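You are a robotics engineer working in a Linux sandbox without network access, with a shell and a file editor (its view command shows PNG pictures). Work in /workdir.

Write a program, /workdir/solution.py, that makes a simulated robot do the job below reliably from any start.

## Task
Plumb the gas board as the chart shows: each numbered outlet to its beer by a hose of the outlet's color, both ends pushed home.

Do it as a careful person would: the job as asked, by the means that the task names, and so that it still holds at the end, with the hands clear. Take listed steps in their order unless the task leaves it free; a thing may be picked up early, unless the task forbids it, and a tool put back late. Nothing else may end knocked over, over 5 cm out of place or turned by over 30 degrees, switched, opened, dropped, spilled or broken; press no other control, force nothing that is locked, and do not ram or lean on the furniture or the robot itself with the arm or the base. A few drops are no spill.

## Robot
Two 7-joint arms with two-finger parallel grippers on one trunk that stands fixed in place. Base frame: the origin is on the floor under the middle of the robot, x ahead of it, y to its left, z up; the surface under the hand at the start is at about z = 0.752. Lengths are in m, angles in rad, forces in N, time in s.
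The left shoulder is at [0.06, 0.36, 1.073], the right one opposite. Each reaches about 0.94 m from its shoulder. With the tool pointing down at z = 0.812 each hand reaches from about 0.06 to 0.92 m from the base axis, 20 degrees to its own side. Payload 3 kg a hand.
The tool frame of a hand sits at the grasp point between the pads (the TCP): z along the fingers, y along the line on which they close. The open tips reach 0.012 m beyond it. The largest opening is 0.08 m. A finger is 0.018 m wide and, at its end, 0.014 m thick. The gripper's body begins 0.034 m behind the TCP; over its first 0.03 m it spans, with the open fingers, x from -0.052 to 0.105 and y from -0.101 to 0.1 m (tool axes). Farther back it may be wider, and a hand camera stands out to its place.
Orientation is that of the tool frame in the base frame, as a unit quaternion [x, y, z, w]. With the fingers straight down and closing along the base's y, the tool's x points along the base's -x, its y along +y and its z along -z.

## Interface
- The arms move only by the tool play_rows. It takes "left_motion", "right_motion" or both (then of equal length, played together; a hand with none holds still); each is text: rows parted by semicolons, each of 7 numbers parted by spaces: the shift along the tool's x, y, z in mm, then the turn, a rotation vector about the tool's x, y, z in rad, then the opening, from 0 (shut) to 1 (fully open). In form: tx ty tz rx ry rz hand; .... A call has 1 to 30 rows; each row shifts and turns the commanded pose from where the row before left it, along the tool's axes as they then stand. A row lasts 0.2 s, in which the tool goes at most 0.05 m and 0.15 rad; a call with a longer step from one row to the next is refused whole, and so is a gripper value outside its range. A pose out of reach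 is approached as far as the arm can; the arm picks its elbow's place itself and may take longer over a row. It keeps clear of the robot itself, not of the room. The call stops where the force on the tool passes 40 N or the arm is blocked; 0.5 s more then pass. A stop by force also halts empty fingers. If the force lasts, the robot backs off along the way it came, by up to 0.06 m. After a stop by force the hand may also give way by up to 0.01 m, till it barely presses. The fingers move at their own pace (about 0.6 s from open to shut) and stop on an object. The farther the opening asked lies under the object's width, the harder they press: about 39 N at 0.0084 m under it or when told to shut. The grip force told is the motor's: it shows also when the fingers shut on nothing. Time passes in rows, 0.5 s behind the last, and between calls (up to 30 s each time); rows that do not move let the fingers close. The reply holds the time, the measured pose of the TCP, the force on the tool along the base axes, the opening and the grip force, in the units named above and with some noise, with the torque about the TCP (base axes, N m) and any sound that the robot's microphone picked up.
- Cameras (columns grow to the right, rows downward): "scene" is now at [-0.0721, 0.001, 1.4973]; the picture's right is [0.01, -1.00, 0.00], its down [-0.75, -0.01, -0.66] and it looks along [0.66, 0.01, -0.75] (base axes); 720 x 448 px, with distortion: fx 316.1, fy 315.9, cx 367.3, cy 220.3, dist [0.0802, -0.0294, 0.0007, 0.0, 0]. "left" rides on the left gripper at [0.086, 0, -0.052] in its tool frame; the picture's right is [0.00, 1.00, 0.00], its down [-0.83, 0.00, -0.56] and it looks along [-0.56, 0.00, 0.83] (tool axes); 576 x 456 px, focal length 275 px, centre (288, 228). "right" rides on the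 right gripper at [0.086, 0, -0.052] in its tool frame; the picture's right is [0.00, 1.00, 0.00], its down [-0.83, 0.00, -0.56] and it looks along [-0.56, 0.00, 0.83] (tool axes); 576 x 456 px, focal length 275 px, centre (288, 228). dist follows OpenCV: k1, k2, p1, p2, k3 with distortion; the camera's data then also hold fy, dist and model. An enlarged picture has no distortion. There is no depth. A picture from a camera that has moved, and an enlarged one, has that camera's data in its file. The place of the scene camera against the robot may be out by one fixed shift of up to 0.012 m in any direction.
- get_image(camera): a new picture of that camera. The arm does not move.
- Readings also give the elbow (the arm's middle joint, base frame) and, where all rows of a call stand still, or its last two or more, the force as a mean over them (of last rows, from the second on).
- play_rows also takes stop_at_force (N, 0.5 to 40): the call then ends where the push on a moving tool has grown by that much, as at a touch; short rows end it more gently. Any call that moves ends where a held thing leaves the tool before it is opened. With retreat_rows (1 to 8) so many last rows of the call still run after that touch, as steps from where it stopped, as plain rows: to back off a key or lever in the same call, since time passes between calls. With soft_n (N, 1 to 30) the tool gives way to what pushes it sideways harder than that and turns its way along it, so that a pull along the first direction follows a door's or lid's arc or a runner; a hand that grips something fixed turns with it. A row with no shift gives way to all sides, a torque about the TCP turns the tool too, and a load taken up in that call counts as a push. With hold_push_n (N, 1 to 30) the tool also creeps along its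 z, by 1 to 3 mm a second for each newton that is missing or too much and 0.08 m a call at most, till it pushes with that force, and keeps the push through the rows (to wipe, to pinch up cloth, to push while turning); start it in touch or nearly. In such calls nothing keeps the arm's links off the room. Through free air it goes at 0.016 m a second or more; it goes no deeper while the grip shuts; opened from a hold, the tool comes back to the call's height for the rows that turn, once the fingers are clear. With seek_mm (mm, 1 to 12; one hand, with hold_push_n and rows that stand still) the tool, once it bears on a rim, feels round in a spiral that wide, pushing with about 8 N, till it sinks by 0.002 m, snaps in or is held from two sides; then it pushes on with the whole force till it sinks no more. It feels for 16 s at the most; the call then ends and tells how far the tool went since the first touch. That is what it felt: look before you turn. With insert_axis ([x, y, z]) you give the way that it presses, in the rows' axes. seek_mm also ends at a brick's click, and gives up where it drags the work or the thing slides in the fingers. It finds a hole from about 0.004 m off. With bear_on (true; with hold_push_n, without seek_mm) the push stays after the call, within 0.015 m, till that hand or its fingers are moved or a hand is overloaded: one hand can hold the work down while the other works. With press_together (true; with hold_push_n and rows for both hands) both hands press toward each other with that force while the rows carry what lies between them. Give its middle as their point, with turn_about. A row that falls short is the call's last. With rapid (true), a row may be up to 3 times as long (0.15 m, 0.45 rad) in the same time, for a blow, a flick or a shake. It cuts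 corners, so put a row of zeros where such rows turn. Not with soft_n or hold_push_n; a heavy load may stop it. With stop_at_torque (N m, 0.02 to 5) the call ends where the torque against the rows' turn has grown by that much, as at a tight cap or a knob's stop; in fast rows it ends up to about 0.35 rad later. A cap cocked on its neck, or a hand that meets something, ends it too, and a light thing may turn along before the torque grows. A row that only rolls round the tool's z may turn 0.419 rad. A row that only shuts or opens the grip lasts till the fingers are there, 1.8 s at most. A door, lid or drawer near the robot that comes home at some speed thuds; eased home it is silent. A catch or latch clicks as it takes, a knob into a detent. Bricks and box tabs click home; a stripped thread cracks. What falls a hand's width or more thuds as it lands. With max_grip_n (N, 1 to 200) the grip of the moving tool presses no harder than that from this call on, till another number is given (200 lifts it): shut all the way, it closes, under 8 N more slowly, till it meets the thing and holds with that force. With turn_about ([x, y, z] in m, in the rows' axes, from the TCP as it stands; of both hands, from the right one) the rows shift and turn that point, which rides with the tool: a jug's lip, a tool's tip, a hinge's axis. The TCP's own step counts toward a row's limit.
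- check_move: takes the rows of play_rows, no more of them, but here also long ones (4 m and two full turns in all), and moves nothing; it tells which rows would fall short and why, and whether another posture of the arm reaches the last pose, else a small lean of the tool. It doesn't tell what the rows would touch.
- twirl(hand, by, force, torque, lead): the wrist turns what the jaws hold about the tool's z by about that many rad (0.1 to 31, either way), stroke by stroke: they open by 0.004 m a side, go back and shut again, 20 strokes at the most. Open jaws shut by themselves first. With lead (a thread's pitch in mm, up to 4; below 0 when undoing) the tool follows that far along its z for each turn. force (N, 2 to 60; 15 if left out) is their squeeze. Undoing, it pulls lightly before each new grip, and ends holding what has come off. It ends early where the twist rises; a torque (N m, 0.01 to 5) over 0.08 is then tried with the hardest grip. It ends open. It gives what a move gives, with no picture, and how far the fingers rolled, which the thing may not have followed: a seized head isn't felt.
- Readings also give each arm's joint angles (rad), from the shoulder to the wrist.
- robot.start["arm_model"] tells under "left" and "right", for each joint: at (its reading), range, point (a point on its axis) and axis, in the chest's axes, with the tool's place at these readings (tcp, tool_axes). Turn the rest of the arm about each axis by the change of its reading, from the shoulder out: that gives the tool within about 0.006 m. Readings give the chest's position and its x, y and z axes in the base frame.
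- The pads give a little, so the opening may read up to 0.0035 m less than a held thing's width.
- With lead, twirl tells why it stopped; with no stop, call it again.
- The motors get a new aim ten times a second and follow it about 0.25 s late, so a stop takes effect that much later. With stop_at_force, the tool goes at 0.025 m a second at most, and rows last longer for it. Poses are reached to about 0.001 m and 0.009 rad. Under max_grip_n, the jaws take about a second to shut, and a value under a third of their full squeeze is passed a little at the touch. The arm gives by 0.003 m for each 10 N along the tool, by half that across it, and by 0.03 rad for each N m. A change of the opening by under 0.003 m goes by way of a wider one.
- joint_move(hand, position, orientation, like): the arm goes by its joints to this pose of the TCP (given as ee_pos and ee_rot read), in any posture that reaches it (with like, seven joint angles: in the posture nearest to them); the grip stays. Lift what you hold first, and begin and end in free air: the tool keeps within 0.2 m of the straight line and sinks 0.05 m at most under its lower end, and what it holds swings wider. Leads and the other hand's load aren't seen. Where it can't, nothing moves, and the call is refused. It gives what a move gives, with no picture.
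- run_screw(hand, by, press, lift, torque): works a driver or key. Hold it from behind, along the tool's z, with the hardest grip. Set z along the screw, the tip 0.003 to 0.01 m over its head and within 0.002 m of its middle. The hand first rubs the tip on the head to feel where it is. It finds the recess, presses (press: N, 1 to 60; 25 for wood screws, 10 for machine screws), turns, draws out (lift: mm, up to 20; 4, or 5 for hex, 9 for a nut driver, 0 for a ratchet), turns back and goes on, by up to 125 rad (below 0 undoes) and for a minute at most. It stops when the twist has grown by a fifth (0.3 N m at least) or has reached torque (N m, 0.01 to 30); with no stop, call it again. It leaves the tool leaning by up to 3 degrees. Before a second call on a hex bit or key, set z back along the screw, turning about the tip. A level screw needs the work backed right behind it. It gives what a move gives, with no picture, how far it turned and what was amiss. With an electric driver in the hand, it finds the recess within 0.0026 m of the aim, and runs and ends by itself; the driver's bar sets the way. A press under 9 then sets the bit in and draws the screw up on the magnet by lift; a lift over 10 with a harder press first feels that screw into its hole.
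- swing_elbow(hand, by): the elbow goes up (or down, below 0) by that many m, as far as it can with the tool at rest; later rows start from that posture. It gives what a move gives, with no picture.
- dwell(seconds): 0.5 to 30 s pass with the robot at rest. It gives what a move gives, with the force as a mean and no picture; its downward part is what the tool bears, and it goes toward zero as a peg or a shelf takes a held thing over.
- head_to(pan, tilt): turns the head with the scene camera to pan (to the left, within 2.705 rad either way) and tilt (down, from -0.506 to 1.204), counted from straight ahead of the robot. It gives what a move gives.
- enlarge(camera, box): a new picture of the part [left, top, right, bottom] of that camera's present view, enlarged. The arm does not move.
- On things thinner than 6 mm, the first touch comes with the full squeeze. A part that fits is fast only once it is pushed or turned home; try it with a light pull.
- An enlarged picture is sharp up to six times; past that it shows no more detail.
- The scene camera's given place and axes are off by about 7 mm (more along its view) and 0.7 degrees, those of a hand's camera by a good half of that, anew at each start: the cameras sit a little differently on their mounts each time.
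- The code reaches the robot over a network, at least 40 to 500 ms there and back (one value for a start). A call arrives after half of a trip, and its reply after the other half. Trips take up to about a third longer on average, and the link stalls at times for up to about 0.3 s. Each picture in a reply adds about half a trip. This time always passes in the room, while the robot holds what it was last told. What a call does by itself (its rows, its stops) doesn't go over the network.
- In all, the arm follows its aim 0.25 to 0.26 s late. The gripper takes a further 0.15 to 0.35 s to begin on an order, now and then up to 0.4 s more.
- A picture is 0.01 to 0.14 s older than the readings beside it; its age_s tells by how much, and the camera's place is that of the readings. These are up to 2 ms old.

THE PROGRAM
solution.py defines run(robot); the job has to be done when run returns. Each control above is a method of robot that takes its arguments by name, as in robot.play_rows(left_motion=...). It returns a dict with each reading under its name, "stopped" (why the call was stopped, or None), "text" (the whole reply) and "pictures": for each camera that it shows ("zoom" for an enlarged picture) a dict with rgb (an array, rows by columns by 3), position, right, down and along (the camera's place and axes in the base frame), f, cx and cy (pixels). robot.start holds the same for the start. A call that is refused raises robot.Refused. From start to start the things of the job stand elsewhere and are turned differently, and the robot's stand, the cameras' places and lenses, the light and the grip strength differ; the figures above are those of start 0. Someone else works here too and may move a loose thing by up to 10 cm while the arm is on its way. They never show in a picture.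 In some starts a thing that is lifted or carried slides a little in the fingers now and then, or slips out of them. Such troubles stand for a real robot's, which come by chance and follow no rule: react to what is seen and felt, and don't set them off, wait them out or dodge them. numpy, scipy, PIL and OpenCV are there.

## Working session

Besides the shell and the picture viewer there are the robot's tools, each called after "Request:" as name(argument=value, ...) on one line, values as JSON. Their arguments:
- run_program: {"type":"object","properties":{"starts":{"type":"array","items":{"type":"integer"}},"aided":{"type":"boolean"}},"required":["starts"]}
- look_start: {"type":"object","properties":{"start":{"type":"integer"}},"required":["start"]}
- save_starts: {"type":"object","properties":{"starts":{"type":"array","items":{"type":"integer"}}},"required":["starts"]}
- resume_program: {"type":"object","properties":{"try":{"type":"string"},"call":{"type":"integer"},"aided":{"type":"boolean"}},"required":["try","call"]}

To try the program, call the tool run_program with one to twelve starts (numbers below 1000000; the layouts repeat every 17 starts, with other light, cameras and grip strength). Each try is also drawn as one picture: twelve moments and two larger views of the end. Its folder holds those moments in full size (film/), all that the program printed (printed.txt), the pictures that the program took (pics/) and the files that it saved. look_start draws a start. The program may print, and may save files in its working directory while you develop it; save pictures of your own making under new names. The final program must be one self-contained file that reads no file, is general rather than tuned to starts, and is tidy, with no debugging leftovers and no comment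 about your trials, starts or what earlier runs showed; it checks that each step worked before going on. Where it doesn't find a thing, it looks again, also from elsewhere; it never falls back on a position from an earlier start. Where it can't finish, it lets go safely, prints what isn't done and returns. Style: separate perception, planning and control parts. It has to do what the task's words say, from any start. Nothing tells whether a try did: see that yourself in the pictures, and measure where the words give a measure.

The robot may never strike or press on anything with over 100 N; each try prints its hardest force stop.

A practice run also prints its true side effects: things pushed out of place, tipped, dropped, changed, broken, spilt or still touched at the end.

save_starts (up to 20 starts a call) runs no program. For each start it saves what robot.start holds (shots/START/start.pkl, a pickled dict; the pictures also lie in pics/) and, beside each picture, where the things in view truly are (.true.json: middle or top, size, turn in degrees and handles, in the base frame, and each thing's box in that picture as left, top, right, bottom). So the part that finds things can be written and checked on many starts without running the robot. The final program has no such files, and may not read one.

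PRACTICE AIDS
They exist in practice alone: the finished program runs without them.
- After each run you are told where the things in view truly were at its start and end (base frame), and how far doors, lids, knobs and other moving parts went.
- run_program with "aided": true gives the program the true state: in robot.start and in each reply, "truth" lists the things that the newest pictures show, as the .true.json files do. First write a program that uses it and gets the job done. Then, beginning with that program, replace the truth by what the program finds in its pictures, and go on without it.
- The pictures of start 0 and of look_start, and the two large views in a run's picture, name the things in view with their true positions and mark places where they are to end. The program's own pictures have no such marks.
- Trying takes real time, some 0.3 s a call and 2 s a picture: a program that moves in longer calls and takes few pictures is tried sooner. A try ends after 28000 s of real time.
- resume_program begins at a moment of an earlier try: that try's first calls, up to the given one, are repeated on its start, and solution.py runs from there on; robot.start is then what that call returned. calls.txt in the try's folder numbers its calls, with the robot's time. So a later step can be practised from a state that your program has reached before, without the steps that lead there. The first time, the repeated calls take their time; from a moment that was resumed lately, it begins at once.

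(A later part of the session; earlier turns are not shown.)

Request:
run_program(starts=[48,56,57,58,59,60,61,62,63,64,65,66], aided=false)

```text
start 48: the program ran to its end; ended at 671 s after 450 calls; force stops 0; side effects: none; picture: runs/015_start48/film.png
truly, at the start (base frame, m): red gas hose middle [0.513, 0.322, 0.744]; red hose plug middle [0.466, 0.239, 0.748], turned 171.0 degrees; red hose plug middle [0.534, 0.229, 0.748], turned 171.0 degrees; red gas hose middle [0.568, -0.422, 0.744]; red hose plug middle [0.592, -0.329, 0.748], turned -35.0 degrees; red hose plug middle [0.647, -0.369, 0.748], turned -35.0 degrees; red gas hose middle [0.808, 0.346, 0.744]; red hose plug middle [0.766, 0.26, 0.748], turned 174.0 degrees; red hose plug middle [0.833, 0.253, 0.748], turned 174.0 degrees; red gas hose middle [0.702, -0.427, 0.744]; red hose plug middle [0.711, -0.331, 0.748], turned -26.0 degrees; red hose plug middle [0.772, -0.361, 0.748], turned -26.0 degrees; blue gas hose middle [0.643, 0.376, 0.744]; blue hose plug middle [0.609, 0.287, 0.748], turned -180.0 degrees; blue hose plug middle [0.677, 0.287, 0.748], turned 180.0 degrees; blue gas hose middle [0.495, -0.375, 0.744]
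truly, at the end (base frame, m): red gas hose middle [0.706, -0.046, 0.774]; red hose plug middle [0.72, 0.084, 0.782], turned 0.0 degrees; red hose plug middle [0.632, -0.145, 0.782], turned 180.0 degrees; red gas hose middle [0.734, -0.021, 0.777]; red hose plug middle [0.72, -0.145, 0.782], turned 179.0 degrees; red hose plug middle [0.676, 0.085, 0.782], turned 0.0 degrees; red gas hose middle [0.588, -0.046, 0.78]; red hose plug middle [0.632, 0.085, 0.782], turned 0.0 degrees; red hose plug middle [0.5, -0.145, 0.782], turned 179.0 degrees; red gas hose middle [0.593, -0.03, 0.807]; red hose plug middle [0.588, -0.145, 0.782], turned 179.0 degrees; red hose plug middle [0.588, 0.085, 0.782], turned 179.0 degrees; blue gas hose middle [0.56, -0.021, 0.781]; blue hose plug middle [0.5, 0.085, 0.782], turned 2.0 degrees; blue hose plug middle [0.544, -0.145, 0.782], turned 180.0 degrees; blue gas hose middle [0.632, -0.014, 0.776]
Setback: the hanging plug wasn't taken well
All lines are plumbed as the chart shows.

start 56: the program ran to its end; ended at 840 s after 458 calls; force stops 0; side effects: none; picture: runs/015_start56/film.png
truly, at the start (base frame, m): red gas hose middle [0.58, 0.414, 0.744]; red hose plug middle [0.517, 0.343, 0.748], turned 159.0 degrees; red hose plug middle [0.58, 0.318, 0.748], turned 159.0 degrees; red gas hose middle [0.677, -0.339, 0.744]; red hose plug middle [0.628, -0.257, 0.748], turned 10.0 degrees; red hose plug middle [0.695, -0.245, 0.748], turned 10.0 degrees; red gas hose middle [0.811, 0.407, 0.744]; red hose plug middle [0.766, 0.323, 0.748], turned 172.0 degrees; red hose plug middle [0.833, 0.314, 0.748], turned 172.0 degrees; red gas hose middle [0.858, -0.316, 0.744]; red hose plug middle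 [0.777, -0.265, 0.748], turned 37.0 degrees; red hose plug middle [0.832, -0.224, 0.748], turned 37.0 degrees; blue gas hose middle [0.717, 0.392, 0.744]; blue hose plug middle [0.651, 0.322, 0.748], turned 158.0 degrees; blue hose plug middle [0.714, 0.296, 0.748], turned 158.0 degrees; blue gas hose middle [0.551, -0.372, 0.744]
truly, at the end (base frame, m): red gas hose middle [0.756, 0.006, 0.779]; red hose plug middle [0.77, 0.135, 0.782], turned 0.0 degrees; red hose plug middle [0.682, -0.095, 0.782], turned -180.0 degrees; red gas hose middle [0.785, 0.029, 0.787]; red hose plug middle [0.77, -0.095, 0.782], turned 180.0 degrees; red hose plug middle [0.726, 0.135, 0.782], turned 0.0 degrees; red gas hose middle [0.678, 0.02, 0.782]; red hose plug middle [0.638, 0.135, 0.782], turned 1.0 degrees; red hose plug middle [0.638, -0.095, 0.782], turned 180.0 degrees; red gas hose middle [0.637, 0.005, 0.781]; red hose plug middle [0.55, -0.095, 0.782], turned 179.0 degrees; red hose plug middle [0.682, 0.135, 0.782], turned 0.0 degrees; blue gas hose middle [0.61, 0.029, 0.778]; blue hose plug middle [0.55, 0.135, 0.782], turned 1.0 degrees; blue hose plug middle [0.594, -0.095, 0.782], turned 179.0 degrees; blue gas hose middle [0.683, 0.036, 0.776]
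Setback: the second plug has slid in the fingers
Setback: the second plug has slid in the fingers
All lines are plumbed as the chart shows.

start 57: the program ran to its end; ended at 834 s after 451 calls; force stops 0; side effects: none; picture: runs/015_start57/film.png
truly, at the start (base frame, m): red gas hose middle [0.54, 0.332, 0.744]; red hose plug middle [0.518, 0.239, 0.748], turned -172.0 degrees; red hose plug middle [0.585, 0.248, 0.748], turned -172.0 degrees; red gas hose middle [0.688, -0.452, 0.746]; red hose plug middle [0.632, -0.375, 0.748], turned 16.0 degrees; red hose plug middle [0.691, -0.359, 0.749], turned 19.0 degrees; red gas hose middle [0.847, 0.255, 0.744]; red hose plug middle [0.822, 0.163, 0.748], turned -175.0 degrees; red hose plug middle [0.889, 0.17, 0.748], turned -175.0 degrees; red gas hose middle [0.757, -0.437, 0.748]; red hose plug middle [0.742, -0.344, 0.748], turned -12.0 degrees; red hose plug middle [0.804, -0.354, 0.748], turned -9.0 degrees; blue gas hose middle [0.655, 0.32, 0.744]; blue hose plug middle [0.637, 0.226, 0.748], turned -170.0 degrees; blue hose plug middle [0.704, 0.238, 0.748], turned -170.0 degrees; blue gas hose middle [0.508, -0.466, 0.744]
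truly, at the end (base frame, m): red gas hose middle [0.757, -0.094, 0.778]; red hose plug middle [0.77, 0.035, 0.782], turned 0.0 degrees; red hose plug middle [0.682, -0.195, 0.782], turned 179.0 degrees; red gas hose middle [0.64, -0.096, 0.79]; red hose plug middle [0.551, -0.194, 0.782], turned 178.0 degrees; red hose plug middle [0.682, 0.035, 0.782], turned 0.0 degrees; red gas hose middle [0.784, -0.071, 0.786]; red hose plug middle [0.726, 0.035, 0.782], turned 0.0 degrees; red hose plug middle [0.77, -0.195, 0.783], turned 178.0 degrees; red gas hose middle [0.676, -0.079, 0.794]; red hose plug middle [0.638, -0.195, 0.782], turned 179.0 degrees; red hose plug middle [0.638, 0.035, 0.782], turned 0.0 degrees; blue gas hose middle [0.609, -0.07, 0.788]; blue hose plug middle [0.55, 0.035, 0.782], turned 1.0 degrees; blue hose plug middle [0.594, -0.195, 0.782], turned 179.0 degrees; blue gas hose middle [0.663, -0.075, 0.795]
Setback: a move of the left and right hand was cut short
All lines are plumbed as the chart shows.

start 58: the program ran to its end; ended at 647 s after 407 calls; force stops 0; side effects: none; picture: runs/015_start58/film.png
truly, at the start (base frame, m): red gas hose middle [0.57, 0.361, 0.744]; red hose plug middle [0.502, 0.293, 0.748], turned 156.0 degrees; red hose plug middle [0.564, 0.265, 0.748], turned 156.0 degrees; red gas hose middle [0.641, -0.351, 0.744]; red hose plug middle [0.625, -0.256, 0.748], turned -11.0 degrees; red hose plug middle [0.692, -0.269, 0.748], turned -11.0 degrees; red gas hose middle [0.799, 0.357, 0.744]; red hose plug middle [0.747, 0.277, 0.748], turned 168.0 degrees; red hose plug middle [0.813, 0.263, 0.748], turned 168.0 degrees; red gas hose middle [0.796, -0.326, 0.744]; red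 hose plug middle [0.762, -0.236, 0.748], turned 0.0 degrees; red hose plug middle [0.83, -0.236, 0.748], turned 0.0 degrees; blue gas hose middle [0.685, 0.422, 0.744]; blue hose plug middle [0.624, 0.349, 0.748], turned 161.0 degrees; blue hose plug middle [0.688, 0.327, 0.748], turned 161.0 degrees; blue gas hose middle [0.551, -0.314, 0.744]
truly, at the end (base frame, m): red gas hose middle [0.756, 0.006, 0.778]; red hose plug middle [0.77, 0.136, 0.782], turned 0.0 degrees; red hose plug middle [0.682, -0.095, 0.782], turned 180.0 degrees; red gas hose middle [0.638, 0.004, 0.785]; red hose plug middle [0.55, -0.095, 0.782], turned 179.0 degrees; red hose plug middle [0.682, 0.136, 0.783], turned 0.0 degrees; red gas hose middle [0.785, 0.03, 0.783]; red hose plug middle [0.726, 0.136, 0.782], turned 0.0 degrees; red hose plug middle [0.77, -0.095, 0.782], turned -180.0 degrees; red gas hose middle [0.677, 0.02, 0.785]; red hose plug middle [0.638, -0.095, 0.782], turned 179.0 degrees; red hose plug middle [0.638, 0.136, 0.782], turned 1.0 degrees; blue gas hose middle [0.609, 0.03, 0.781]; blue hose plug middle [0.55, 0.136, 0.782], turned 0.0 degrees; blue hose plug middle [0.594, -0.095, 0.782], turned 180.0 degrees; blue gas hose middle [0.682, 0.036, 0.777]
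All lines are plumbed as the chart shows.

start 59: the program ran to its end; ended at 687 s after 439 calls; force stops 0; side effects: none; picture: runs/015_start59/film.png
truly, at the start (base frame, m): red gas hose middle [0.566, 0.303, 0.746]; red hose plug middle [0.536, 0.213, 0.749], turned -177.0 degrees; red hose plug middle [0.602, 0.214, 0.748], turned -178.0 degrees; red gas hose middle [0.586, -0.525, 0.744]; red hose plug middle [0.586, -0.433, 0.748], turned -22.0 degrees; red hose plug middle [0.644, -0.448, 0.748], turned -17.0 degrees; red gas hose middle [0.746, 0.255, 0.744]; red hose plug middle [0.699, 0.171, 0.748], turned 171.0 degrees; red hose plug middle [0.766, 0.161, 0.748], turned 171.0 degrees; red gas hose middle [0.76, -0.494, 0.744]; red hose plug middle [0.722, -0.406, 0.748], turned 2.0 degrees; red hose plug middle [0.79, -0.403, 0.748], turned 2.0 degrees; blue gas hose middle [0.528, 0.229, 0.744]; blue hose plug middle [0.508, 0.135, 0.748], turned -171.0 degrees; blue hose plug middle [0.575, 0.147, 0.748], turned -172.0 degrees; blue gas hose middle [0.558, -0.521, 0.75]
truly, at the end (base frame, m): red gas hose middle [0.621, -0.131, 0.805]; red hose plug middle [0.588, -0.245, 0.782], turned -1.0 degrees; red hose plug middle [0.588, -0.014, 0.783], turned -179.0 degrees; red gas hose middle [0.675, -0.128, 0.8]; red hose plug middle [0.72, -0.014, 0.782], turned 180.0 degrees; red hose plug middle [0.632, -0.245, 0.782], turned 180.0 degrees; red gas hose middle [0.733, -0.12, 0.793]; red hose plug middle [0.676, -0.014, 0.782], turned 0.0 degrees; red hose plug middle [0.72, -0.245, 0.782], turned 180.0 degrees; red gas hose middle [0.587, -0.145, 0.776]; red hose plug middle [0.5, -0.245, 0.782], turned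 179.0 degrees; red hose plug middle [0.632, -0.014, 0.782], turned 0.0 degrees; blue gas hose middle [0.559, -0.12, 0.784]; blue hose plug middle [0.5, -0.014, 0.782], turned 1.0 degrees; blue hose plug middle [0.544, -0.245, 0.782], turned 180.0 degrees; blue gas hose middle [0.632, -0.114, 0.775]
All lines are plumbed as the chart shows.

start 60: the program ran to its end; ended at 740 s after 409 calls; force stops 0; side effects: none; picture: runs/015_start60/film.png
truly, at the start (base frame, m): red gas hose middle [0.506, 0.257, 0.744]; red hose plug middle [0.512, 0.162, 0.748], turned -156.0 degrees; red hose plug middle [0.574, 0.19, 0.748], turned -156.0 degrees; red gas hose middle [0.701, -0.478, 0.744]; red hose plug middle [0.631, -0.411, 0.748], turned 25.0 degrees; red hose plug middle [0.693, -0.382, 0.748], turned 26.0 degrees; red gas hose middle [0.795, 0.254, 0.744]; red hose plug middle [0.77, 0.162, 0.748], turned -174.0 degrees; red hose plug middle [0.838, 0.168, 0.748], turned -175.0 degrees; red gas hose middle [0.821, -0.423, 0.744]; red hose plug middle [0.772, -0.341, 0.748], turned 10.0 degrees; red hose plug middle [0.838, -0.328, 0.748], turned 11.0 degrees; blue gas hose middle [0.674, 0.304, 0.744]; blue hose plug middle [0.652, 0.211, 0.748], turned -173.0 degrees; blue hose plug middle [0.719, 0.22, 0.748], turned -173.0 degrees; blue gas hose middle [0.489, -0.443, 0.744]
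truly, at the end (base frame, m): red gas hose middle [0.727, -0.08, 0.804]; red hose plug middle [0.682, -0.195, 0.782], turned -1.0 degrees; red hose plug middle [0.769, 0.035, 0.782], turned -2.0 degrees; red gas hose middle [0.784, -0.071, 0.79]; red hose plug middle [0.77, -0.195, 0.782], turned 180.0 degrees; red hose plug middle [0.726, 0.035, 0.782], turned 1.0 degrees; red gas hose middle [0.677, -0.079, 0.788]; red hose plug middle [0.638, 0.035, 0.782], turned 1.0 degrees; red hose plug middle [0.638, -0.195, 0.782], turned -180.0 degrees; red gas hose middle [0.638, -0.096, 0.784]; red hose plug middle [0.55, -0.195, 0.782], turned 180.0 degrees; red hose plug middle [0.682, 0.035, 0.782], turned 0.0 degrees; blue gas hose middle [0.609, -0.071, 0.782]; blue hose plug middle [0.55, 0.035, 0.782], turned 1.0 degrees; blue hose plug middle [0.594, -0.195, 0.782], turned -180.0 degrees; blue gas hose middle [0.682, -0.064, 0.776]
All lines are plumbed as the chart shows.

start 61: the program ran to its end; ended at 709 s after 412 calls; force stops 0; side effects: none; picture: runs/015_start61/film.png
truly, at the start (base frame, m): red gas hose middle [0.472, 0.257, 0.744]; red hose plug middle [0.469, 0.162, 0.748], turned -161.0 degrees; red hose plug middle [0.533, 0.184, 0.748], turned -161.0 degrees; red gas hose middle [0.651, -0.469, 0.744]; red hose plug middle [0.586, -0.399, 0.748], turned 22.0 degrees; red hose plug middle [0.649, -0.374, 0.748], turned 22.0 degrees; red gas hose middle [0.732, 0.283, 0.744]; red hose plug middle [0.683, 0.201, 0.748], turned 170.0 degrees; red hose plug middle [0.75, 0.189, 0.748], turned 170.0 degrees; red gas hose middle [0.825, -0.445, 0.744]; red hose plug middle [0.752, -0.383, 0.748], turned 29.0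 degrees; red hose plug middle [0.811, -0.35, 0.748], turned 29.0 degrees; blue gas hose middle [0.61, 0.281, 0.744]; blue hose plug middle [0.576, 0.192, 0.748], turned -180.0 degrees; blue hose plug middle [0.644, 0.192, 0.748], turned 180.0 degrees; blue gas hose middle [0.501, -0.491, 0.744]
truly, at the end (base frame, m): red gas hose middle [0.706, -0.094, 0.786]; red hose plug middle [0.72, 0.035, 0.782], turned 1.0 degrees; red hose plug middle [0.632, -0.195, 0.782], turned 179.0 degrees; red gas hose middle [0.734, -0.071, 0.782]; red hose plug middle [0.72, -0.195, 0.782], turned 180.0 degrees; red hose plug middle [0.676, 0.035, 0.782], turned 0.0 degrees; red gas hose middle [0.587, -0.095, 0.788]; red hose plug middle [0.632, 0.035, 0.782], turned -1.0 degrees; red hose plug middle [0.5, -0.195, 0.782], turned 179.0 degrees; red gas hose middle [0.627, -0.08, 0.791]; red hose plug middle [0.588, -0.195, 0.782], turned 180.0 degrees; red hose plug middle [0.588, 0.035, 0.782], turned 1.0 degrees; blue gas hose middle [0.56, -0.071, 0.783]; blue hose plug middle [0.5, 0.035, 0.782], turned 1.0 degrees; blue hose plug middle [0.544, -0.195, 0.782], turned 180.0 degrees; blue gas hose middle [0.632, -0.064, 0.778]
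All lines are plumbed as the chart shows.

start 62: the program ran to its end; ended at 621 s after 399 calls; force stops 0; side effects: none; picture: runs/015_start62/film.png
truly, at the start (base frame, m): red gas hose middle [0.503, 0.465, 0.744]; red hose plug middle [0.458, 0.381, 0.748], turned 173.0 degrees; red hose plug middle [0.525, 0.372, 0.748], turned 173.0 degrees; red gas hose middle [0.601, -0.329, 0.744]; red hose plug middle [0.573, -0.238, 0.748], turned -4.0 degrees; red hose plug middle [0.641, -0.242, 0.748], turned -4.0 degrees; red gas hose middle [0.759, 0.402, 0.744]; red hose plug middle [0.697, 0.328, 0.748], turned 161.0 degrees; red hose plug middle [0.762, 0.306, 0.748], turned 161.0 degrees; red gas hose middle [0.716, -0.338, 0.744]; red hose plug middle [0.701, -0.244, 0.748], turned -11.0 degrees; red hose plug middle [0.767, -0.257, 0.748], turned -11.0 degrees; blue gas hose middle [0.599, 0.439, 0.744]; blue hose plug middle [0.582, 0.345, 0.748], turned -169.0 degrees; blue hose plug middle [0.649, 0.358, 0.748], turned -170.0 degrees; blue gas hose middle [0.489, -0.337, 0.744]
truly, at the end (base frame, m): red gas hose middle [0.706, 0.056, 0.772]; red hose plug middle [0.72, 0.186, 0.782], turned 0.0 degrees; red hose plug middle [0.632, -0.045, 0.782], turned 179.0 degrees; red gas hose middle [0.734, 0.079, 0.775]; red hose plug middle [0.72, -0.045, 0.782], turned 179.0 degrees; red hose plug middle [0.676, 0.186, 0.782], turned 0.0 degrees; red gas hose middle [0.588, 0.055, 0.782]; red hose plug middle [0.632, 0.186, 0.782], turned 0.0 degrees; red hose plug middle [0.5, -0.045, 0.782], turned 180.0 degrees; red gas hose middle [0.594, 0.069, 0.808]; red hose plug middle [0.588, 0.186, 0.782], turned -180.0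 degrees; red hose plug middle [0.588, -0.045, 0.782], turned -180.0 degrees; blue gas hose middle [0.559, 0.08, 0.782]; blue hose plug middle [0.5, 0.186, 0.782], turned 1.0 degrees; blue hose plug middle [0.544, -0.045, 0.782], turned 180.0 degrees; blue gas hose middle [0.632, 0.086, 0.777]
All lines are plumbed as the chart shows.

start 63: the program ran to its end; ended at 700 s after 401 calls; force stops 0; side effects: none; picture: runs/015_start63/film.png
truly, at the start (base frame, m): red gas hose middle [0.47, 0.306, 0.744]; red hose plug middle [0.451, 0.212, 0.748], turned -170.0 degrees; red hose plug middle [0.518, 0.224, 0.748], turned -170.0 degrees; red gas hose middle [0.609, -0.373, 0.744]; red hose plug middle [0.583, -0.28, 0.748], turned -5.0 degrees; red hose plug middle [0.651, -0.287, 0.748], turned -5.0 degrees; red gas hose middle [0.722, 0.358, 0.744]; red hose plug middle [0.688, 0.269, 0.748], turned 180.0 degrees; red hose plug middle [0.756, 0.269, 0.748], turned 180.0 degrees; red gas hose middle [0.793, -0.344, 0.744]; red hose plug middle [0.733, -0.27, 0.748], turned 18.0 degrees; red hose plug middle [0.797, -0.249, 0.748], turned 18.0 degrees; blue gas hose middle [0.582, 0.317, 0.744]; blue hose plug middle [0.563, 0.223, 0.748], turned -170.0 degrees; blue hose plug middle [0.63, 0.234, 0.748], turned -171.0 degrees; blue gas hose middle [0.47, -0.367, 0.744]
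truly, at the end (base frame, m): red gas hose middle [0.706, -0.044, 0.784]; red hose plug middle [0.72, 0.086, 0.782], turned 0.0 degrees; red hose plug middle [0.632, -0.144, 0.782], turned 179.0 degrees; red gas hose middle [0.735, -0.02, 0.783]; red hose plug middle [0.72, -0.145, 0.782], turned 179.0 degrees; red hose plug middle [0.676, 0.086, 0.782], turned 0.0 degrees; red gas hose middle [0.586, -0.044, 0.79]; red hose plug middle [0.632, 0.086, 0.782], turned -1.0 degrees; red hose plug middle [0.5, -0.145, 0.782], turned 179.0 degrees; red gas hose middle [0.627, -0.03, 0.785]; red hose plug middle [0.588, -0.145, 0.782], turned 180.0 degrees; red hose plug middle [0.588, 0.086, 0.782], turned 0.0 degrees; blue gas hose middle [0.527, -0.028, 0.806]; blue hose plug middle [0.544, -0.145, 0.782], turned 0.0 degrees; blue hose plug middle [0.5, 0.086, 0.782], turned 0.0 degrees; blue gas hose middle [0.632, -0.014, 0.776]
All lines are plumbed as the chart shows.

start 64: the program ran to its end; ended at 633 s after 394 calls; force stops 0; side effects: none; picture: runs/015_start64/film.png
truly, at the start (base frame, m): red gas hose middle [0.493, 0.409, 0.744]; red hose plug middle [0.446, 0.325, 0.748], turned 171.0 degrees; red hose plug middle [0.513, 0.315, 0.748], turned 171.0 degrees; red gas hose middle [0.587, -0.272, 0.744]; red hose plug middle [0.574, -0.177, 0.748], turned -13.0 degrees; red hose plug middle [0.64, -0.192, 0.748], turned -13.0 degrees; red gas hose middle [0.818, 0.437, 0.744]; red hose plug middle [0.744, 0.377, 0.748], turned 150.0 degrees; red hose plug middle [0.803, 0.343, 0.748], turned 150.0 degrees; red gas hose middle [0.802, -0.259, 0.744]; red hose plug middle [0.743, -0.183, 0.748], turned 16.0 degrees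; red hose plug middle [0.809, -0.163, 0.748], turned 17.0 degrees; blue gas hose middle [0.571, 0.463, 0.744]; blue hose plug middle [0.574, 0.368, 0.748], turned -157.0 degrees; blue hose plug middle [0.637, 0.394, 0.748], turned -157.0 degrees; blue gas hose middle [0.471, -0.332, 0.744]
truly, at the end (base frame, m): red gas hose middle [0.706, 0.056, 0.78]; red hose plug middle [0.72, 0.185, 0.782], turned 0.0 degrees; red hose plug middle [0.632, -0.045, 0.782], turned -180.0 degrees; red gas hose middle [0.703, 0.07, 0.807]; red hose plug middle [0.676, 0.185, 0.782], turned -180.0 degrees; red hose plug middle [0.72, -0.045, 0.782], turned -180.0 degrees; red gas hose middle [0.627, 0.071, 0.788]; red hose plug middle [0.588, 0.185, 0.782], turned 1.0 degrees; red hose plug middle [0.588, -0.045, 0.782], turned 180.0 degrees; red gas hose middle [0.588, 0.054, 0.781]; red hose plug middle [0.5, -0.045, 0.782], turned 179.0 degrees; red hose plug middle [0.632, 0.185, 0.782], turned 0.0 degrees; blue gas hose middle [0.559, 0.08, 0.78]; blue hose plug middle [0.5, 0.185, 0.782], turned 1.0 degrees; blue hose plug middle [0.544, -0.045, 0.782], turned 179.0 degrees; blue gas hose middle [0.632, 0.086, 0.775]
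All lines are plumbed as the chart shows.

start 65: the program ran to its end; ended at 666 s after 436 calls; force stops 0; side effects: none; picture: runs/015_start65/film.png
truly, at the start (base frame, m): red gas hose middle [0.513, 0.322, 0.744]; red hose plug middle [0.466, 0.239, 0.748], turned 172.0 degrees; red hose plug middle [0.533, 0.229, 0.748], turned 171.0 degrees; red gas hose middle [0.568, -0.422, 0.744]; red hose plug middle [0.592, -0.329, 0.748], turned -35.0 degrees; red hose plug middle [0.647, -0.368, 0.748], turned -35.0 degrees; red gas hose middle [0.808, 0.346, 0.744]; red hose plug middle [0.766, 0.26, 0.748], turned 174.0 degrees; red hose plug middle [0.833, 0.254, 0.748], turned 174.0 degrees; red gas hose middle [0.702, -0.426, 0.744]; red hose plug middle [0.711, -0.331, 0.748], turned -26.0 degrees; red hose plug middle [0.772, -0.361, 0.748], turned -26.0 degrees; blue gas hose middle [0.642, 0.376, 0.744]; blue hose plug middle [0.609, 0.287, 0.748], turned -180.0 degrees; blue hose plug middle [0.677, 0.287, 0.748], turned 180.0 degrees; blue gas hose middle [0.495, -0.375, 0.744]
truly, at the end (base frame, m): red gas hose middle [0.706, -0.045, 0.774]; red hose plug middle [0.72, 0.085, 0.782], turned 1.0 degrees; red hose plug middle [0.632, -0.145, 0.782], turned 180.0 degrees; red gas hose middle [0.588, -0.046, 0.778]; red hose plug middle [0.5, -0.145, 0.782], turned 179.0 degrees; red hose plug middle [0.632, 0.086, 0.782], turned 0.0 degrees; red gas hose middle [0.734, -0.02, 0.784]; red hose plug middle [0.676, 0.086, 0.782], turned 0.0 degrees; red hose plug middle [0.72, -0.145, 0.782], turned 180.0 degrees; red gas hose middle [0.592, -0.03, 0.807]; red hose plug middle [0.588, -0.145, 0.782], turned 180.0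 degrees; red hose plug middle [0.588, 0.085, 0.783], turned 179.0 degrees; blue gas hose middle [0.559, -0.02, 0.779]; blue hose plug middle [0.5, 0.086, 0.782], turned 0.0 degrees; blue hose plug middle [0.544, -0.145, 0.782], turned 179.0 degrees; blue gas hose middle [0.633, -0.013, 0.777]
All lines are plumbed as the chart shows.

start 66: the program ran to its end; ended at 730 s after 409 calls; force stops 0; side effects: none; picture: runs/015_start66/film.png
truly, at the start (base frame, m): red gas hose middle [0.521, 0.354, 0.744]; red hose plug middle [0.466, 0.276, 0.748], turned 166.0 degrees; red hose plug middle [0.532, 0.259, 0.748], turned 165.0 degrees; red gas hose middle [0.635, -0.344, 0.744]; red hose plug middle [0.582, -0.264, 0.748], turned 13.0 degrees; red hose plug middle [0.648, -0.249, 0.748], turned 13.0 degrees; red gas hose middle [0.694, 0.396, 0.744]; red hose plug middle [0.709, 0.302, 0.748], turned -150.0 degrees; red hose plug middle [0.768, 0.336, 0.748], turned -150.0 degrees; red gas hose middle [0.738, -0.344, 0.744]; red hose plug middle [0.696, -0.258, 0.748], turned 5.0 degrees; red hose plug middle [0.764, -0.252, 0.748], turned 5.0 degrees; blue gas hose middle [0.603, 0.371, 0.744]; blue hose plug middle [0.572, 0.281, 0.748], turned -178.0 degrees; blue hose plug middle [0.64, 0.283, 0.748], turned -178.0 degrees; blue gas hose middle [0.488, -0.317, 0.744]
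truly, at the end (base frame, m): red gas hose middle [0.707, 0.006, 0.783]; red hose plug middle [0.72, 0.135, 0.782], turned 1.0 degrees; red hose plug middle [0.632, -0.095, 0.782], turned 179.0 degrees; red gas hose middle [0.735, 0.029, 0.79]; red hose plug middle [0.72, -0.095, 0.782], turned 179.0 degrees; red hose plug middle [0.676, 0.136, 0.782], turned 0.0 degrees; red gas hose middle [0.627, 0.021, 0.79]; red hose plug middle [0.588, 0.136, 0.782], turned 0.0 degrees; red hose plug middle [0.588, -0.095, 0.783], turned 179.0 degrees; red gas hose middle [0.588, 0.004, 0.783]; red hose plug middle [0.5, -0.095, 0.782], turned 179.0 degrees; red hose plug middle [0.632, 0.136, 0.782], turned 0.0 degrees; blue gas hose middle [0.56, 0.03, 0.782]; blue hose plug middle [0.5, 0.135, 0.782], turned 1.0 degrees; blue hose plug middle [0.544, -0.095, 0.782], turned -180.0 degrees; blue gas hose middle [0.631, 0.036, 0.775]
All lines are plumbed as the chart shows.
```

View /workdir/runs/015_start57/film.png

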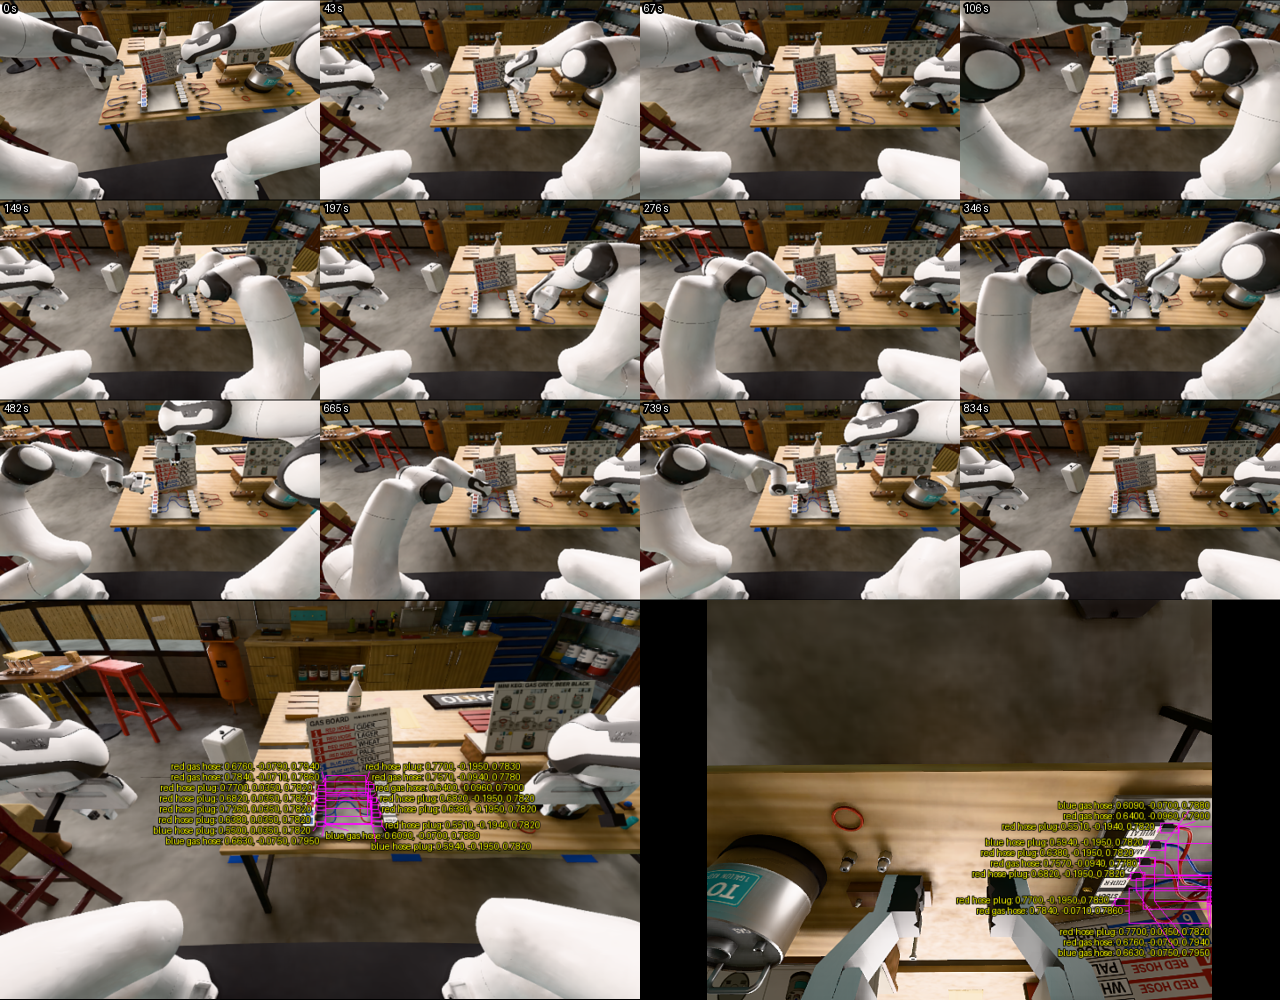

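```bash
cd /workdir; cat dev/dig.sh dev/lg.sh; for s in 48 56 57; do echo == $s; grep -n -i -B6 -A6 "setback" runs/015_start$s/log.txt | cut -c1-220 | head -70; done
```

```text
#!/bin/bash
# digest of a run log
grep -E "##|held_plug|hanging_plug|refit_spot|picture|REFUSED|REACH" runs/$1/log.txt | awk '/picture/{p=p" "$4; next}{print p": "$0; p=""}' | sed -E 's/array//g; s/ +/ /g' | cut -c1-${2:-200}
#!/bin/bash
# lg.sh RUN first last [width]
sed -E 's/q\[[^]]*\]//g; s/ +/ /g; s/array//g; s/the force on the tool changed by as much as was asked/FORCE/; s/; the commanded.*//' /workdir/runs/$1/log.txt | awk -v a=$2 -v b=$3 '{ if ($1 ~ /^[0-9]+$/) n=$1; if (n>=a && n<=b) print }' | cut -c1-${4:-220}
== 48
458- 370 [556.5] make_lines/take_free_plug/settle/move | l [ 0.542 -0.061  0.976] F[-0.4  0.1  0. ] q[ 0.1  0.4  0.4  2.1  1.9  1.1 -3.1] op 39.6 4.9 
459- 371 [557.2] make_lines/take_free_plug/settle/step | l [ 0.544 -0.06   0.977] F[ 0.  -0.8 -0.8] q[ 0.1  0.4  0.4  2.1  1.9  1.1 -3.1] op 39.6 4.9 
460- 372 [558.4] make_lines/take_free_plug/set_grip/hold_still | l [ 0.544 -0.061  0.977] F[-0. -0.  0.] q[ 0.1  0.4  0.4  2.1  1.9  1.1 -3.1] op 0.0 4.9 
461- 373         make_lines/take_free_plug/measure_hold/look picture 87 left
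462-       held_plug 0.3s None
463- 374 [560.0] make_lines/take_free_plug/set_grip/hold_still | l [ 0.544 -0.061  0.977] F[-0.1  0.1  0.2] q[ 0.1  0.4  0.4  2.1  1.9  1.1 -3.1] op 39.7 4.9 
464:## Setback: the hanging plug wasn't taken well
465- 375 [561.1] make_lines/feel_holds/wait op 39.7 4.9 
466- 376 [562.7] make_lines/take_free_plug/hold_up_for/back_off/step | l [0.537 0.06  0.984] F[-0.7  0.3 -0.1] q[-0.1  0.3  0.3  2.3  1.7  1.3 -3.1] op 39.7 4.9 
467- 377 [563.7] make_lines/take_free_plug/hold_up_for/set_out/move | r [ 0.552 -0.06   1.182] F[ 0.4 -0.4 -0.2] q[ 0.4  0.   0.1  1.7 -0.   1.4  0.6] op 39.7 4.9 
468- 378 [566.5] make_lines/take_free_plug/hold_up_for/set_out/move | l [0.602 0.201 1.057] F[-0.2  0.2  0.4] q[-0.1  0.1  0.2  2.1  0.9  1.1 -2. ] op 59.8 4.9 
469- 379 [573.1] make_lines/take_free_plug/hold_up_for/wait op 59.8 4.9 
470- 380 [575.7] make_lines/take_free_plug/look_from/move | l [0.554 0.101 0.995] F[ 1.2  0.  -0.8] q[-0.1  0.3  0.3  2.3  1.6  1.4 -2.6] op 59.8 4.9 
== 56
466- 376         make_lines/take_free_plug/measure_hold/look picture 89 right
467-       held_plug 0.3s (array([-0.6, -0. , -7.6]), 20.7, 'was', array([2., 0., 0.]), '')
468- 377 [689.2] make_lines/feel_holds/wait op 16.5 14.9 
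469- 378 [694.0] make_lines/plug_in_first/move | l [0.642 0.106 0.818] F[-0.1  0.1  0.4] q[ 0.2  0.7  0.3  1.8 -0.5  0.8 -0.8] | r [ 0.638 -0.082  0.878] F[0.4 0.3 0.5] q[ 0.4  0.5  0.   1.9  0.1  0.7 -1.2] op 16.5 14.8 
470- 379         make_lines/plug_in_first/measure_hold/look picture 90 right
471-       held_plug 0.3s (array([-0.9,  0. , -8.7]), 20.9, 'was', array([-0.6, -0. , -7.6]), '')
472:## Setback: the second plug has slid in the fingers
473- 380 [696.1] make_lines/feel_holds/wait op 16.5 14.8 
474- 381 [698.4] make_lines/let_end_hang | l [0.64  0.106 0.97 ] F[0.9 0.3 0.1] q[ 0.1  0.4  0.4  1.8 -0.3  1.1 -0.9] | r [ 0.638 -0.084  1.033] F[ 0.1 -1.1  0.3] q[ 0.4  0.3  0.   1.8  0.1  1.  -1.2] op 16.5 14.8 
475- 382 [700.0] make_lines/let_end_hang/set_grip/hold_still | r [ 0.638 -0.084  1.033] F[ 0.2 -0.1 -0. ] q[ 0.4  0.3  0.   1.8  0.1  1.  -1.2] op 16.5 60.3 
476- 383 [701.9] make_lines/let_end_hang/step | r [ 0.638 -0.164  1.093] F[ 0.6  0.2 -0.6] q[ 0.3  0.2 -0.   1.8  0.1  1.1 -1.3] op 16.5 60.3 
477- 384 [705.1] make_lines/let_end_hang/park/swing | r [ 0.36  -0.549  1.05 ] F[-1.  -0.2  0.3] q[-0.2 -0.6 -0.3  2.7 -0.2  1.1 -0.4] op 16.5 60.3 
478- 385 [706.5] make_lines/feel_holds/wait op 16.5 60.3 
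--
496- 400         make_lines/take_free_plug/measure_hold/look picture 95 right
497-       held_plug 0.3s (array([-0.2,  0. , -4.7]), 26.1, 'was', array([2., 0., 0.]), '')
498- 401 [735.7] make_lines/feel_holds/wait op 16.4 16.4 
499- 402 [740.8] make_lines/plug_in_first/move | l [0.64  0.103 0.817] F[-0.2  0.6 -0.1] q[ 0.1  0.7  0.4  1.8 -0.6  0.8 -0.8] | r [ 0.636 -0.084  0.881] F[-0.4 -0.1 -0.2] q[ 0.5  0.5 -0.   1.9 -0.   0.8 -1.1] op 16.5 16
500- 403         make_lines/plug_in_first/measure_hold/look picture 96 right
501-       held_plug 0.3s None
502:## Setback: the second plug has slid in the fingers
503- 404 [743.0] make_lines/feel_holds/wait op 16.3 16.4 
504- 405 [745.3] make_lines/let_end_hang | l [0.64  0.101 0.971] F[-0.1  1.1 -1. ] q[ 0.1  0.4  0.5  1.8 -0.4  1.1 -0.9] | r [ 0.637 -0.083  1.035] F[ 0.1 -0.9  0.3] q[ 0.5  0.3 -0.   1.7 -0.   1.1 -1.1] op 16.3 16.4 
505- 406 [747.5] make_lines/let_end_hang/set_grip/hold_still | r [ 0.637 -0.083  1.036] F[ 0.  -0.3 -0.2] q[ 0.5  0.3 -0.   1.7 -0.   1.1 -1.1] op 16.3 59.7 thud
506- 407 [749.3] make_lines/let_end_hang/step | r [ 0.636 -0.163  1.096] F[-0.3 -0.1  0. ] q[ 0.4  0.2 -0.   1.8 -0.   1.2 -1.2] op 16.3 59.7 
507- 408 [751.8] make_lines/let_end_hang/park/swing | r [ 0.36  -0.55   1.049] F[0.3 0.7 0.5] q[-0.2 -0.6 -0.3  2.7 -0.2  1.1 -0.4] op 16.3 59.7 
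508- 409 [753.2] make_lines/feel_holds/wait op 16.3 59.7 
== 57
289- 238 [448.9] make_lines/take_free_plug/settle/step | r [0.618 0.004 1.   ] F[ 0.   0.5 -0.6] q[ 0.1  0.5  0.3  1.9  1.5  1.2 -1.8] op 16.9 39.8 
290- 239 [450.5] make_lines/take_free_plug/set_grip/hold_still | r [0.618 0.004 1.   ] F[-0.   0.1 -0. ] q[ 0.1  0.5  0.3  1.9  1.5  1.2 -1.8] op 16.9 15.8 
291- 240         make_lines/take_free_plug/measure_hold/look picture 62 right
292-       held_plug 0.3s (array([1.6, 0. , 0.5]), 2.3, 'was', array([2., 0., 0.]), '')
293- 241 [452.7] make_lines/feel_holds/wait op 16.9 15.8 
294- 242 [456.6] make_lines/plug_in_first/move | l [0.719 0.004 0.981] F[-0.1  0.  -0.2] q[ 0.4  0.9  0.4  1.  -0.7  1.5 -0.7] | r [ 0.725 -0.18   0.962] F[ 0.6 -0.8 -0.3] q[ 0.2  0.5 -0.   1.7  0.5  1.  -1.7] op 17.0 15
295:## Setback: a move of the left and right hand was cut short
296- 243 [457.9] make_lines/feel_holds/wait op 17.0 15.8 
297- 244 [460.1] make_lines/let_end_hang/set_grip/hold_still | l [0.719 0.004 0.981] F[-0.1  0.3 -0.1] q[ 0.4  0.9  0.4  1.  -0.7  1.5 -0.7] op 60.3 15.8 
298- 245 [461.9] make_lines/let_end_hang/step | l [0.719 0.083 1.042] F[0.3 0.  0.2] q[ 0.2  0.6  0.4  1.3 -0.6  1.4 -0.8] op 60.3 15.8 
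299- 246 [465.2] make_lines/let_end_hang/park/swing | l [0.36 0.55 1.05] F[-0.6 -0.4  0.4] q[-0.2 -0.6 -0.3  2.7 -0.2  1.1 -0.4] op 60.3 15.8 
300- 247 [466.5] make_lines/feel_holds/wait op 60.3 15.8 
301- 248 [468.4] make_lines/take_free_plug/hold_up_for/rise | r [ 0.681 -0.18   1.08 ] F[ 0.4 -0.1 -0.7] q[ 0.2  0.3 -0.   1.7  0.5  1.1 -1.6] op 60.3 15.8 
```

```bash
cd /workdir; sed -n 275,325p runs/015_start57/log.txt | cut -c1-520; grep -n "^24[12]\b" runs/015_start57/calls.txt | cut -c1-1500
```

```text
 227         make_lines/take_free_plug/hold_up_for/measure_hold/look picture 58 left
       held_plug 0.3s (array([-0.3, -0. ,  8.9]), 22.8, 'was', array([-0.6,  0. ,  8.9]), '')
 228 [432.1] make_lines/take_free_plug/hold_up_for/set_out/move | l [0.552 0.059 1.192] F[-0.2 -0.6  0. ] q[0.2 0.3 0.3 1.3 0.1 1.9 0.6] op 17.0 26.9 
 229 [435.6] make_lines/take_free_plug/hold_up_for/set_out/swing | r [ 0.6   -0.2    1.057] F[ 0.3 -0.3 -0.4] q[-0.   0.1  0.1  2.1  0.9  1.1 -2. ] op 17.0 26.9 
 230 [438.3] make_lines/take_free_plug/look_from/move | r [ 0.555 -0.101  0.998] F[ 1.  -0.7 -0.8] q[-0.1  0.3  0.2  2.3  1.6  1.5 -2.6] op 17.0 59.9 
 231         make_lines/take_free_plug/look_from/look picture 59 right
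 232 [440.6] make_lines/take_free_plug/look_from/move | r [ 0.644 -0.099  0.996] F[-0.2 -0.1 -0.4] q[-0.1  0.5  0.2  2.   1.6  1.4 -2.5] op 16.9 59.9 
 233         make_lines/take_free_plug/look_from/look picture 60 right
       seek_plugs 1.5s ('red', [(0.71, array([0.617, 0.005, 1.001]), array([-0.45, -0.15, -0.88]))])
       hanging_plug 1.5s (0.71, array([ 0.0169, -0.0548,  0.004 ]), array([-0.4549, -0.152 , -0.8775]), '')
 234 [445.1] make_lines/take_free_plug/move | r [ 0.62  -0.039  1.01 ] F[ 0.1  0.7 -0.7] q[ 0.   0.4  0.3  2.   1.5  1.3 -1.9] op 16.9 39.8 
 235         make_lines/take_free_plug/look picture 61 right
 236 [446.8] make_lines/take_free_plug/settle/move | r [0.618 0.002 0.998] F[ 0.5 -0.4  0.1] q[ 0.1  0.5  0.3  1.9  1.5  1.2 -1.9] op 16.9 39.8 
 237 [447.9] make_lines/take_free_plug/settle/step | r [0.617 0.004 1.   ] F[ 1.   0.2 -0.2] q[ 0.1  0.5  0.3  1.9  1.5  1.2 -1.8] op 16.9 39.8 
 238 [448.9] make_lines/take_free_plug/settle/step | r [0.618 0.004 1.   ] F[ 0.   0.5 -0.6] q[ 0.1  0.5  0.3  1.9  1.5  1.2 -1.8] op 16.9 39.8 
 239 [450.5] make_lines/take_free_plug/set_grip/hold_still | r [0.618 0.004 1.   ] F[-0.   0.1 -0. ] q[ 0.1  0.5  0.3  1.9  1.5  1.2 -1.8] op 16.9 15.8 
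 240         make_lines/take_free_plug/measure_hold/look picture 62 right
       held_plug 0.3s (array([1.6, 0. , 0.5]), 2.3, 'was', array([2., 0., 0.]), '')
 241 [452.7] make_lines/feel_holds/wait op 16.9 15.8 
 242 [456.6] make_lines/plug_in_first/move | l [0.719 0.004 0.981] F[-0.1  0.  -0.2] q[ 0.4  0.9  0.4  1.  -0.7  1.5 -0.7] | r [ 0.725 -0.18   0.962] F[ 0.6 -0.8 -0.3] q[ 0.2  0.5 -0.   1.7  0.5  1.  -1.7] op 17.0 15.8  REACH left hand out of reach, approached as far as the arm can: row 13 (row 13: the arm would meet the other arm; short by 0.023 m and 0.07 rad)
## Setback: a move of the left and right hand was cut short
 243 [457.9] make_lines/feel_holds/wait op 17.0 15.8 
 244 [460.1] make_lines/let_end_hang/set_grip/hold_still | l [0.719 0.004 0.981] F[-0.1  0.3 -0.1] q[ 0.4  0.9  0.4  1.  -0.7  1.5 -0.7] op 60.3 15.8 
 245 [461.9] make_lines/let_end_hang/step | l [0.719 0.083 1.042] F[0.3 0.  0.2] q[ 0.2  0.6  0.4  1.3 -0.6  1.4 -0.8] op 60.3 15.8 
 246 [465.2] make_lines/let_end_hang/park/swing | l [0.36 0.55 1.05] F[-0.6 -0.4  0.4] q[-0.2 -0.6 -0.3  2.7 -0.2  1.1 -0.4] op 60.3 15.8 
 247 [466.5] make_lines/feel_holds/wait op 60.3 15.8 
 248 [468.4] make_lines/take_free_plug/hold_up_for/rise | r [ 0.681 -0.18   1.08 ] F[ 0.4 -0.1 -0.7] q[ 0.2  0.3 -0.   1.7  0.5  1.1 -1.6] op 60.3 15.8 
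 249         make_lines/take_free_plug/hold_up_for/measure_hold/look picture 63 right
       held_plug 0.3s (array([ 1. ,  0. , -0.1]), 4.4, 'was', array([1.6, 0. , 0.5]), '')
 250 [473.1] make_lines/take_free_plug/hold_up_for/set_out/move | r [ 0.549 -0.061  1.183] F[ 0.   0.  -0.3] q[0.5 0.1 0.  1.7 0.  1.5 0.5] op 60.3 15.8 
 251 [476.6] make_lines/take_free_plug/hold_up_for/set_out/swing | l [0.601 0.2   1.056] F[ 0.   0.4 -0.2] q[-0.7  0.1  0.8  2.1  0.9  1.1 -2. ] op 60.3 15.8 
 252 [479.2] make_lines/take_free_plug/look_from/move | l [0.555 0.1   0.998] F[-0.1 -0.9  0.1] q[-0.8  0.5  0.9  2.3  1.5  1.2 -2.6] op 60.3 15.8 
 253         make_lines/take_free_plug/look_from/look picture 64 left
 254 [481.8] make_lines/take_free_plug/look_from/move | l [0.646 0.101 0.996] F[-0.4  0.2  0.1] q[-0.6  0.7  0.8  2.   1.3  1.1 -2.4] op 60.3 15.8 
 255         make_lines/take_free_plug/look_from/look picture 65 left
       seek_plugs 1.7s ('red', [(0.89, array([ 0.625, -0.017,  0.993]), array([-0.29,  0.25, -0.92]))])
       hanging_plug 1.7s (0.89, array([ 0.0253,  0.0436, -0.0042]), array([-0.2895,  0.2497, -0.924 ]), '')
 256 [486.1] make_lines/take_free_plug/move | l [0.628 0.025 1.004] F[ 0.5  0.4 -0.8] q[-0.4  0.6  0.8  1.9  1.2  1.  -2. ] op 40.3 15.8 
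 257         make_lines/take_free_plug/look picture 66 left
 258 [488.6] make_lines/take_free_plug/settle/move | l [ 0.628 -0.015  0.994] F[-0.1  0.4 -0.2] q[-0.3  0.6  0.8  1.9  1.2  0.9 -2. ] op 40.3 15.8 
 259 [490.4] make_lines/take_free_plug/settle/step | l [ 0.627 -0.016  0.994] F[0.3 0.2 0.3] q[-0.3  0.6  0.8  1.9  1.2  0.9 -2. ] op 40.3 15.8 
 260 [491.4] make_lines/take_free_plug/settle/step | l [ 0.627 -0.016  0.994] F[ 0.4 -0.5  0. ] q[-0.3  0.6  0.8  1.9  1.2  0.9 -2. ] op 40.3 15.8 
 261 [493.0] make_lines/take_free_plug/set_grip/hold_still | l [ 0.626 -0.016  0.994] F[ 0.2 -0.1 -0.3] q[-0.3  0.6  0.8  1.9  1.2  0.9 -2. ] op 16.6 15.8 
 262         make_lines/take_free_plug/measure_hold/look picture 67 left
       held_plug 0.4s (array([ 2.5,  0. , -0.5]), 1.0, 'was', array([2., 0., 0.]), '')
 263 [495.2] make_lines/feel_holds/wait op 16.6 15.8 
 264 [499.6] make_lines/plug_in_first/move | l [0.77  0.018 0.889] F[-0.2 -0.1 -0.1] q[ 0.2  0.9  0.3  1.2  0.2  0.9 -1.4] | r [ 0.771 -0.163  0.808] F[-0.1  0.8 -0.3] q[ 0.3  0.9  0.   1.3 -0.1  0.9 -1.2] op 16.9 15.8 
 265         make_lines/plug_in_first/measure_hold/look picture 68 left
       held_plug 0.3s (array([2.6, 0. , 0. ]), 0.7, 'was', array([ 2.5,  0. , -0.5]), '')
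 266         make_lines/plug_in_first/plug_in/measure_hold/look picture 69 right
       held_plug 0.3s (array([1. , 0. , 0.3]), 5.6, 'was', array([ 1. ,  0. , -0.1]), '')
241:241 452.7 s dwell
242:242 456.6 s play_rows
```

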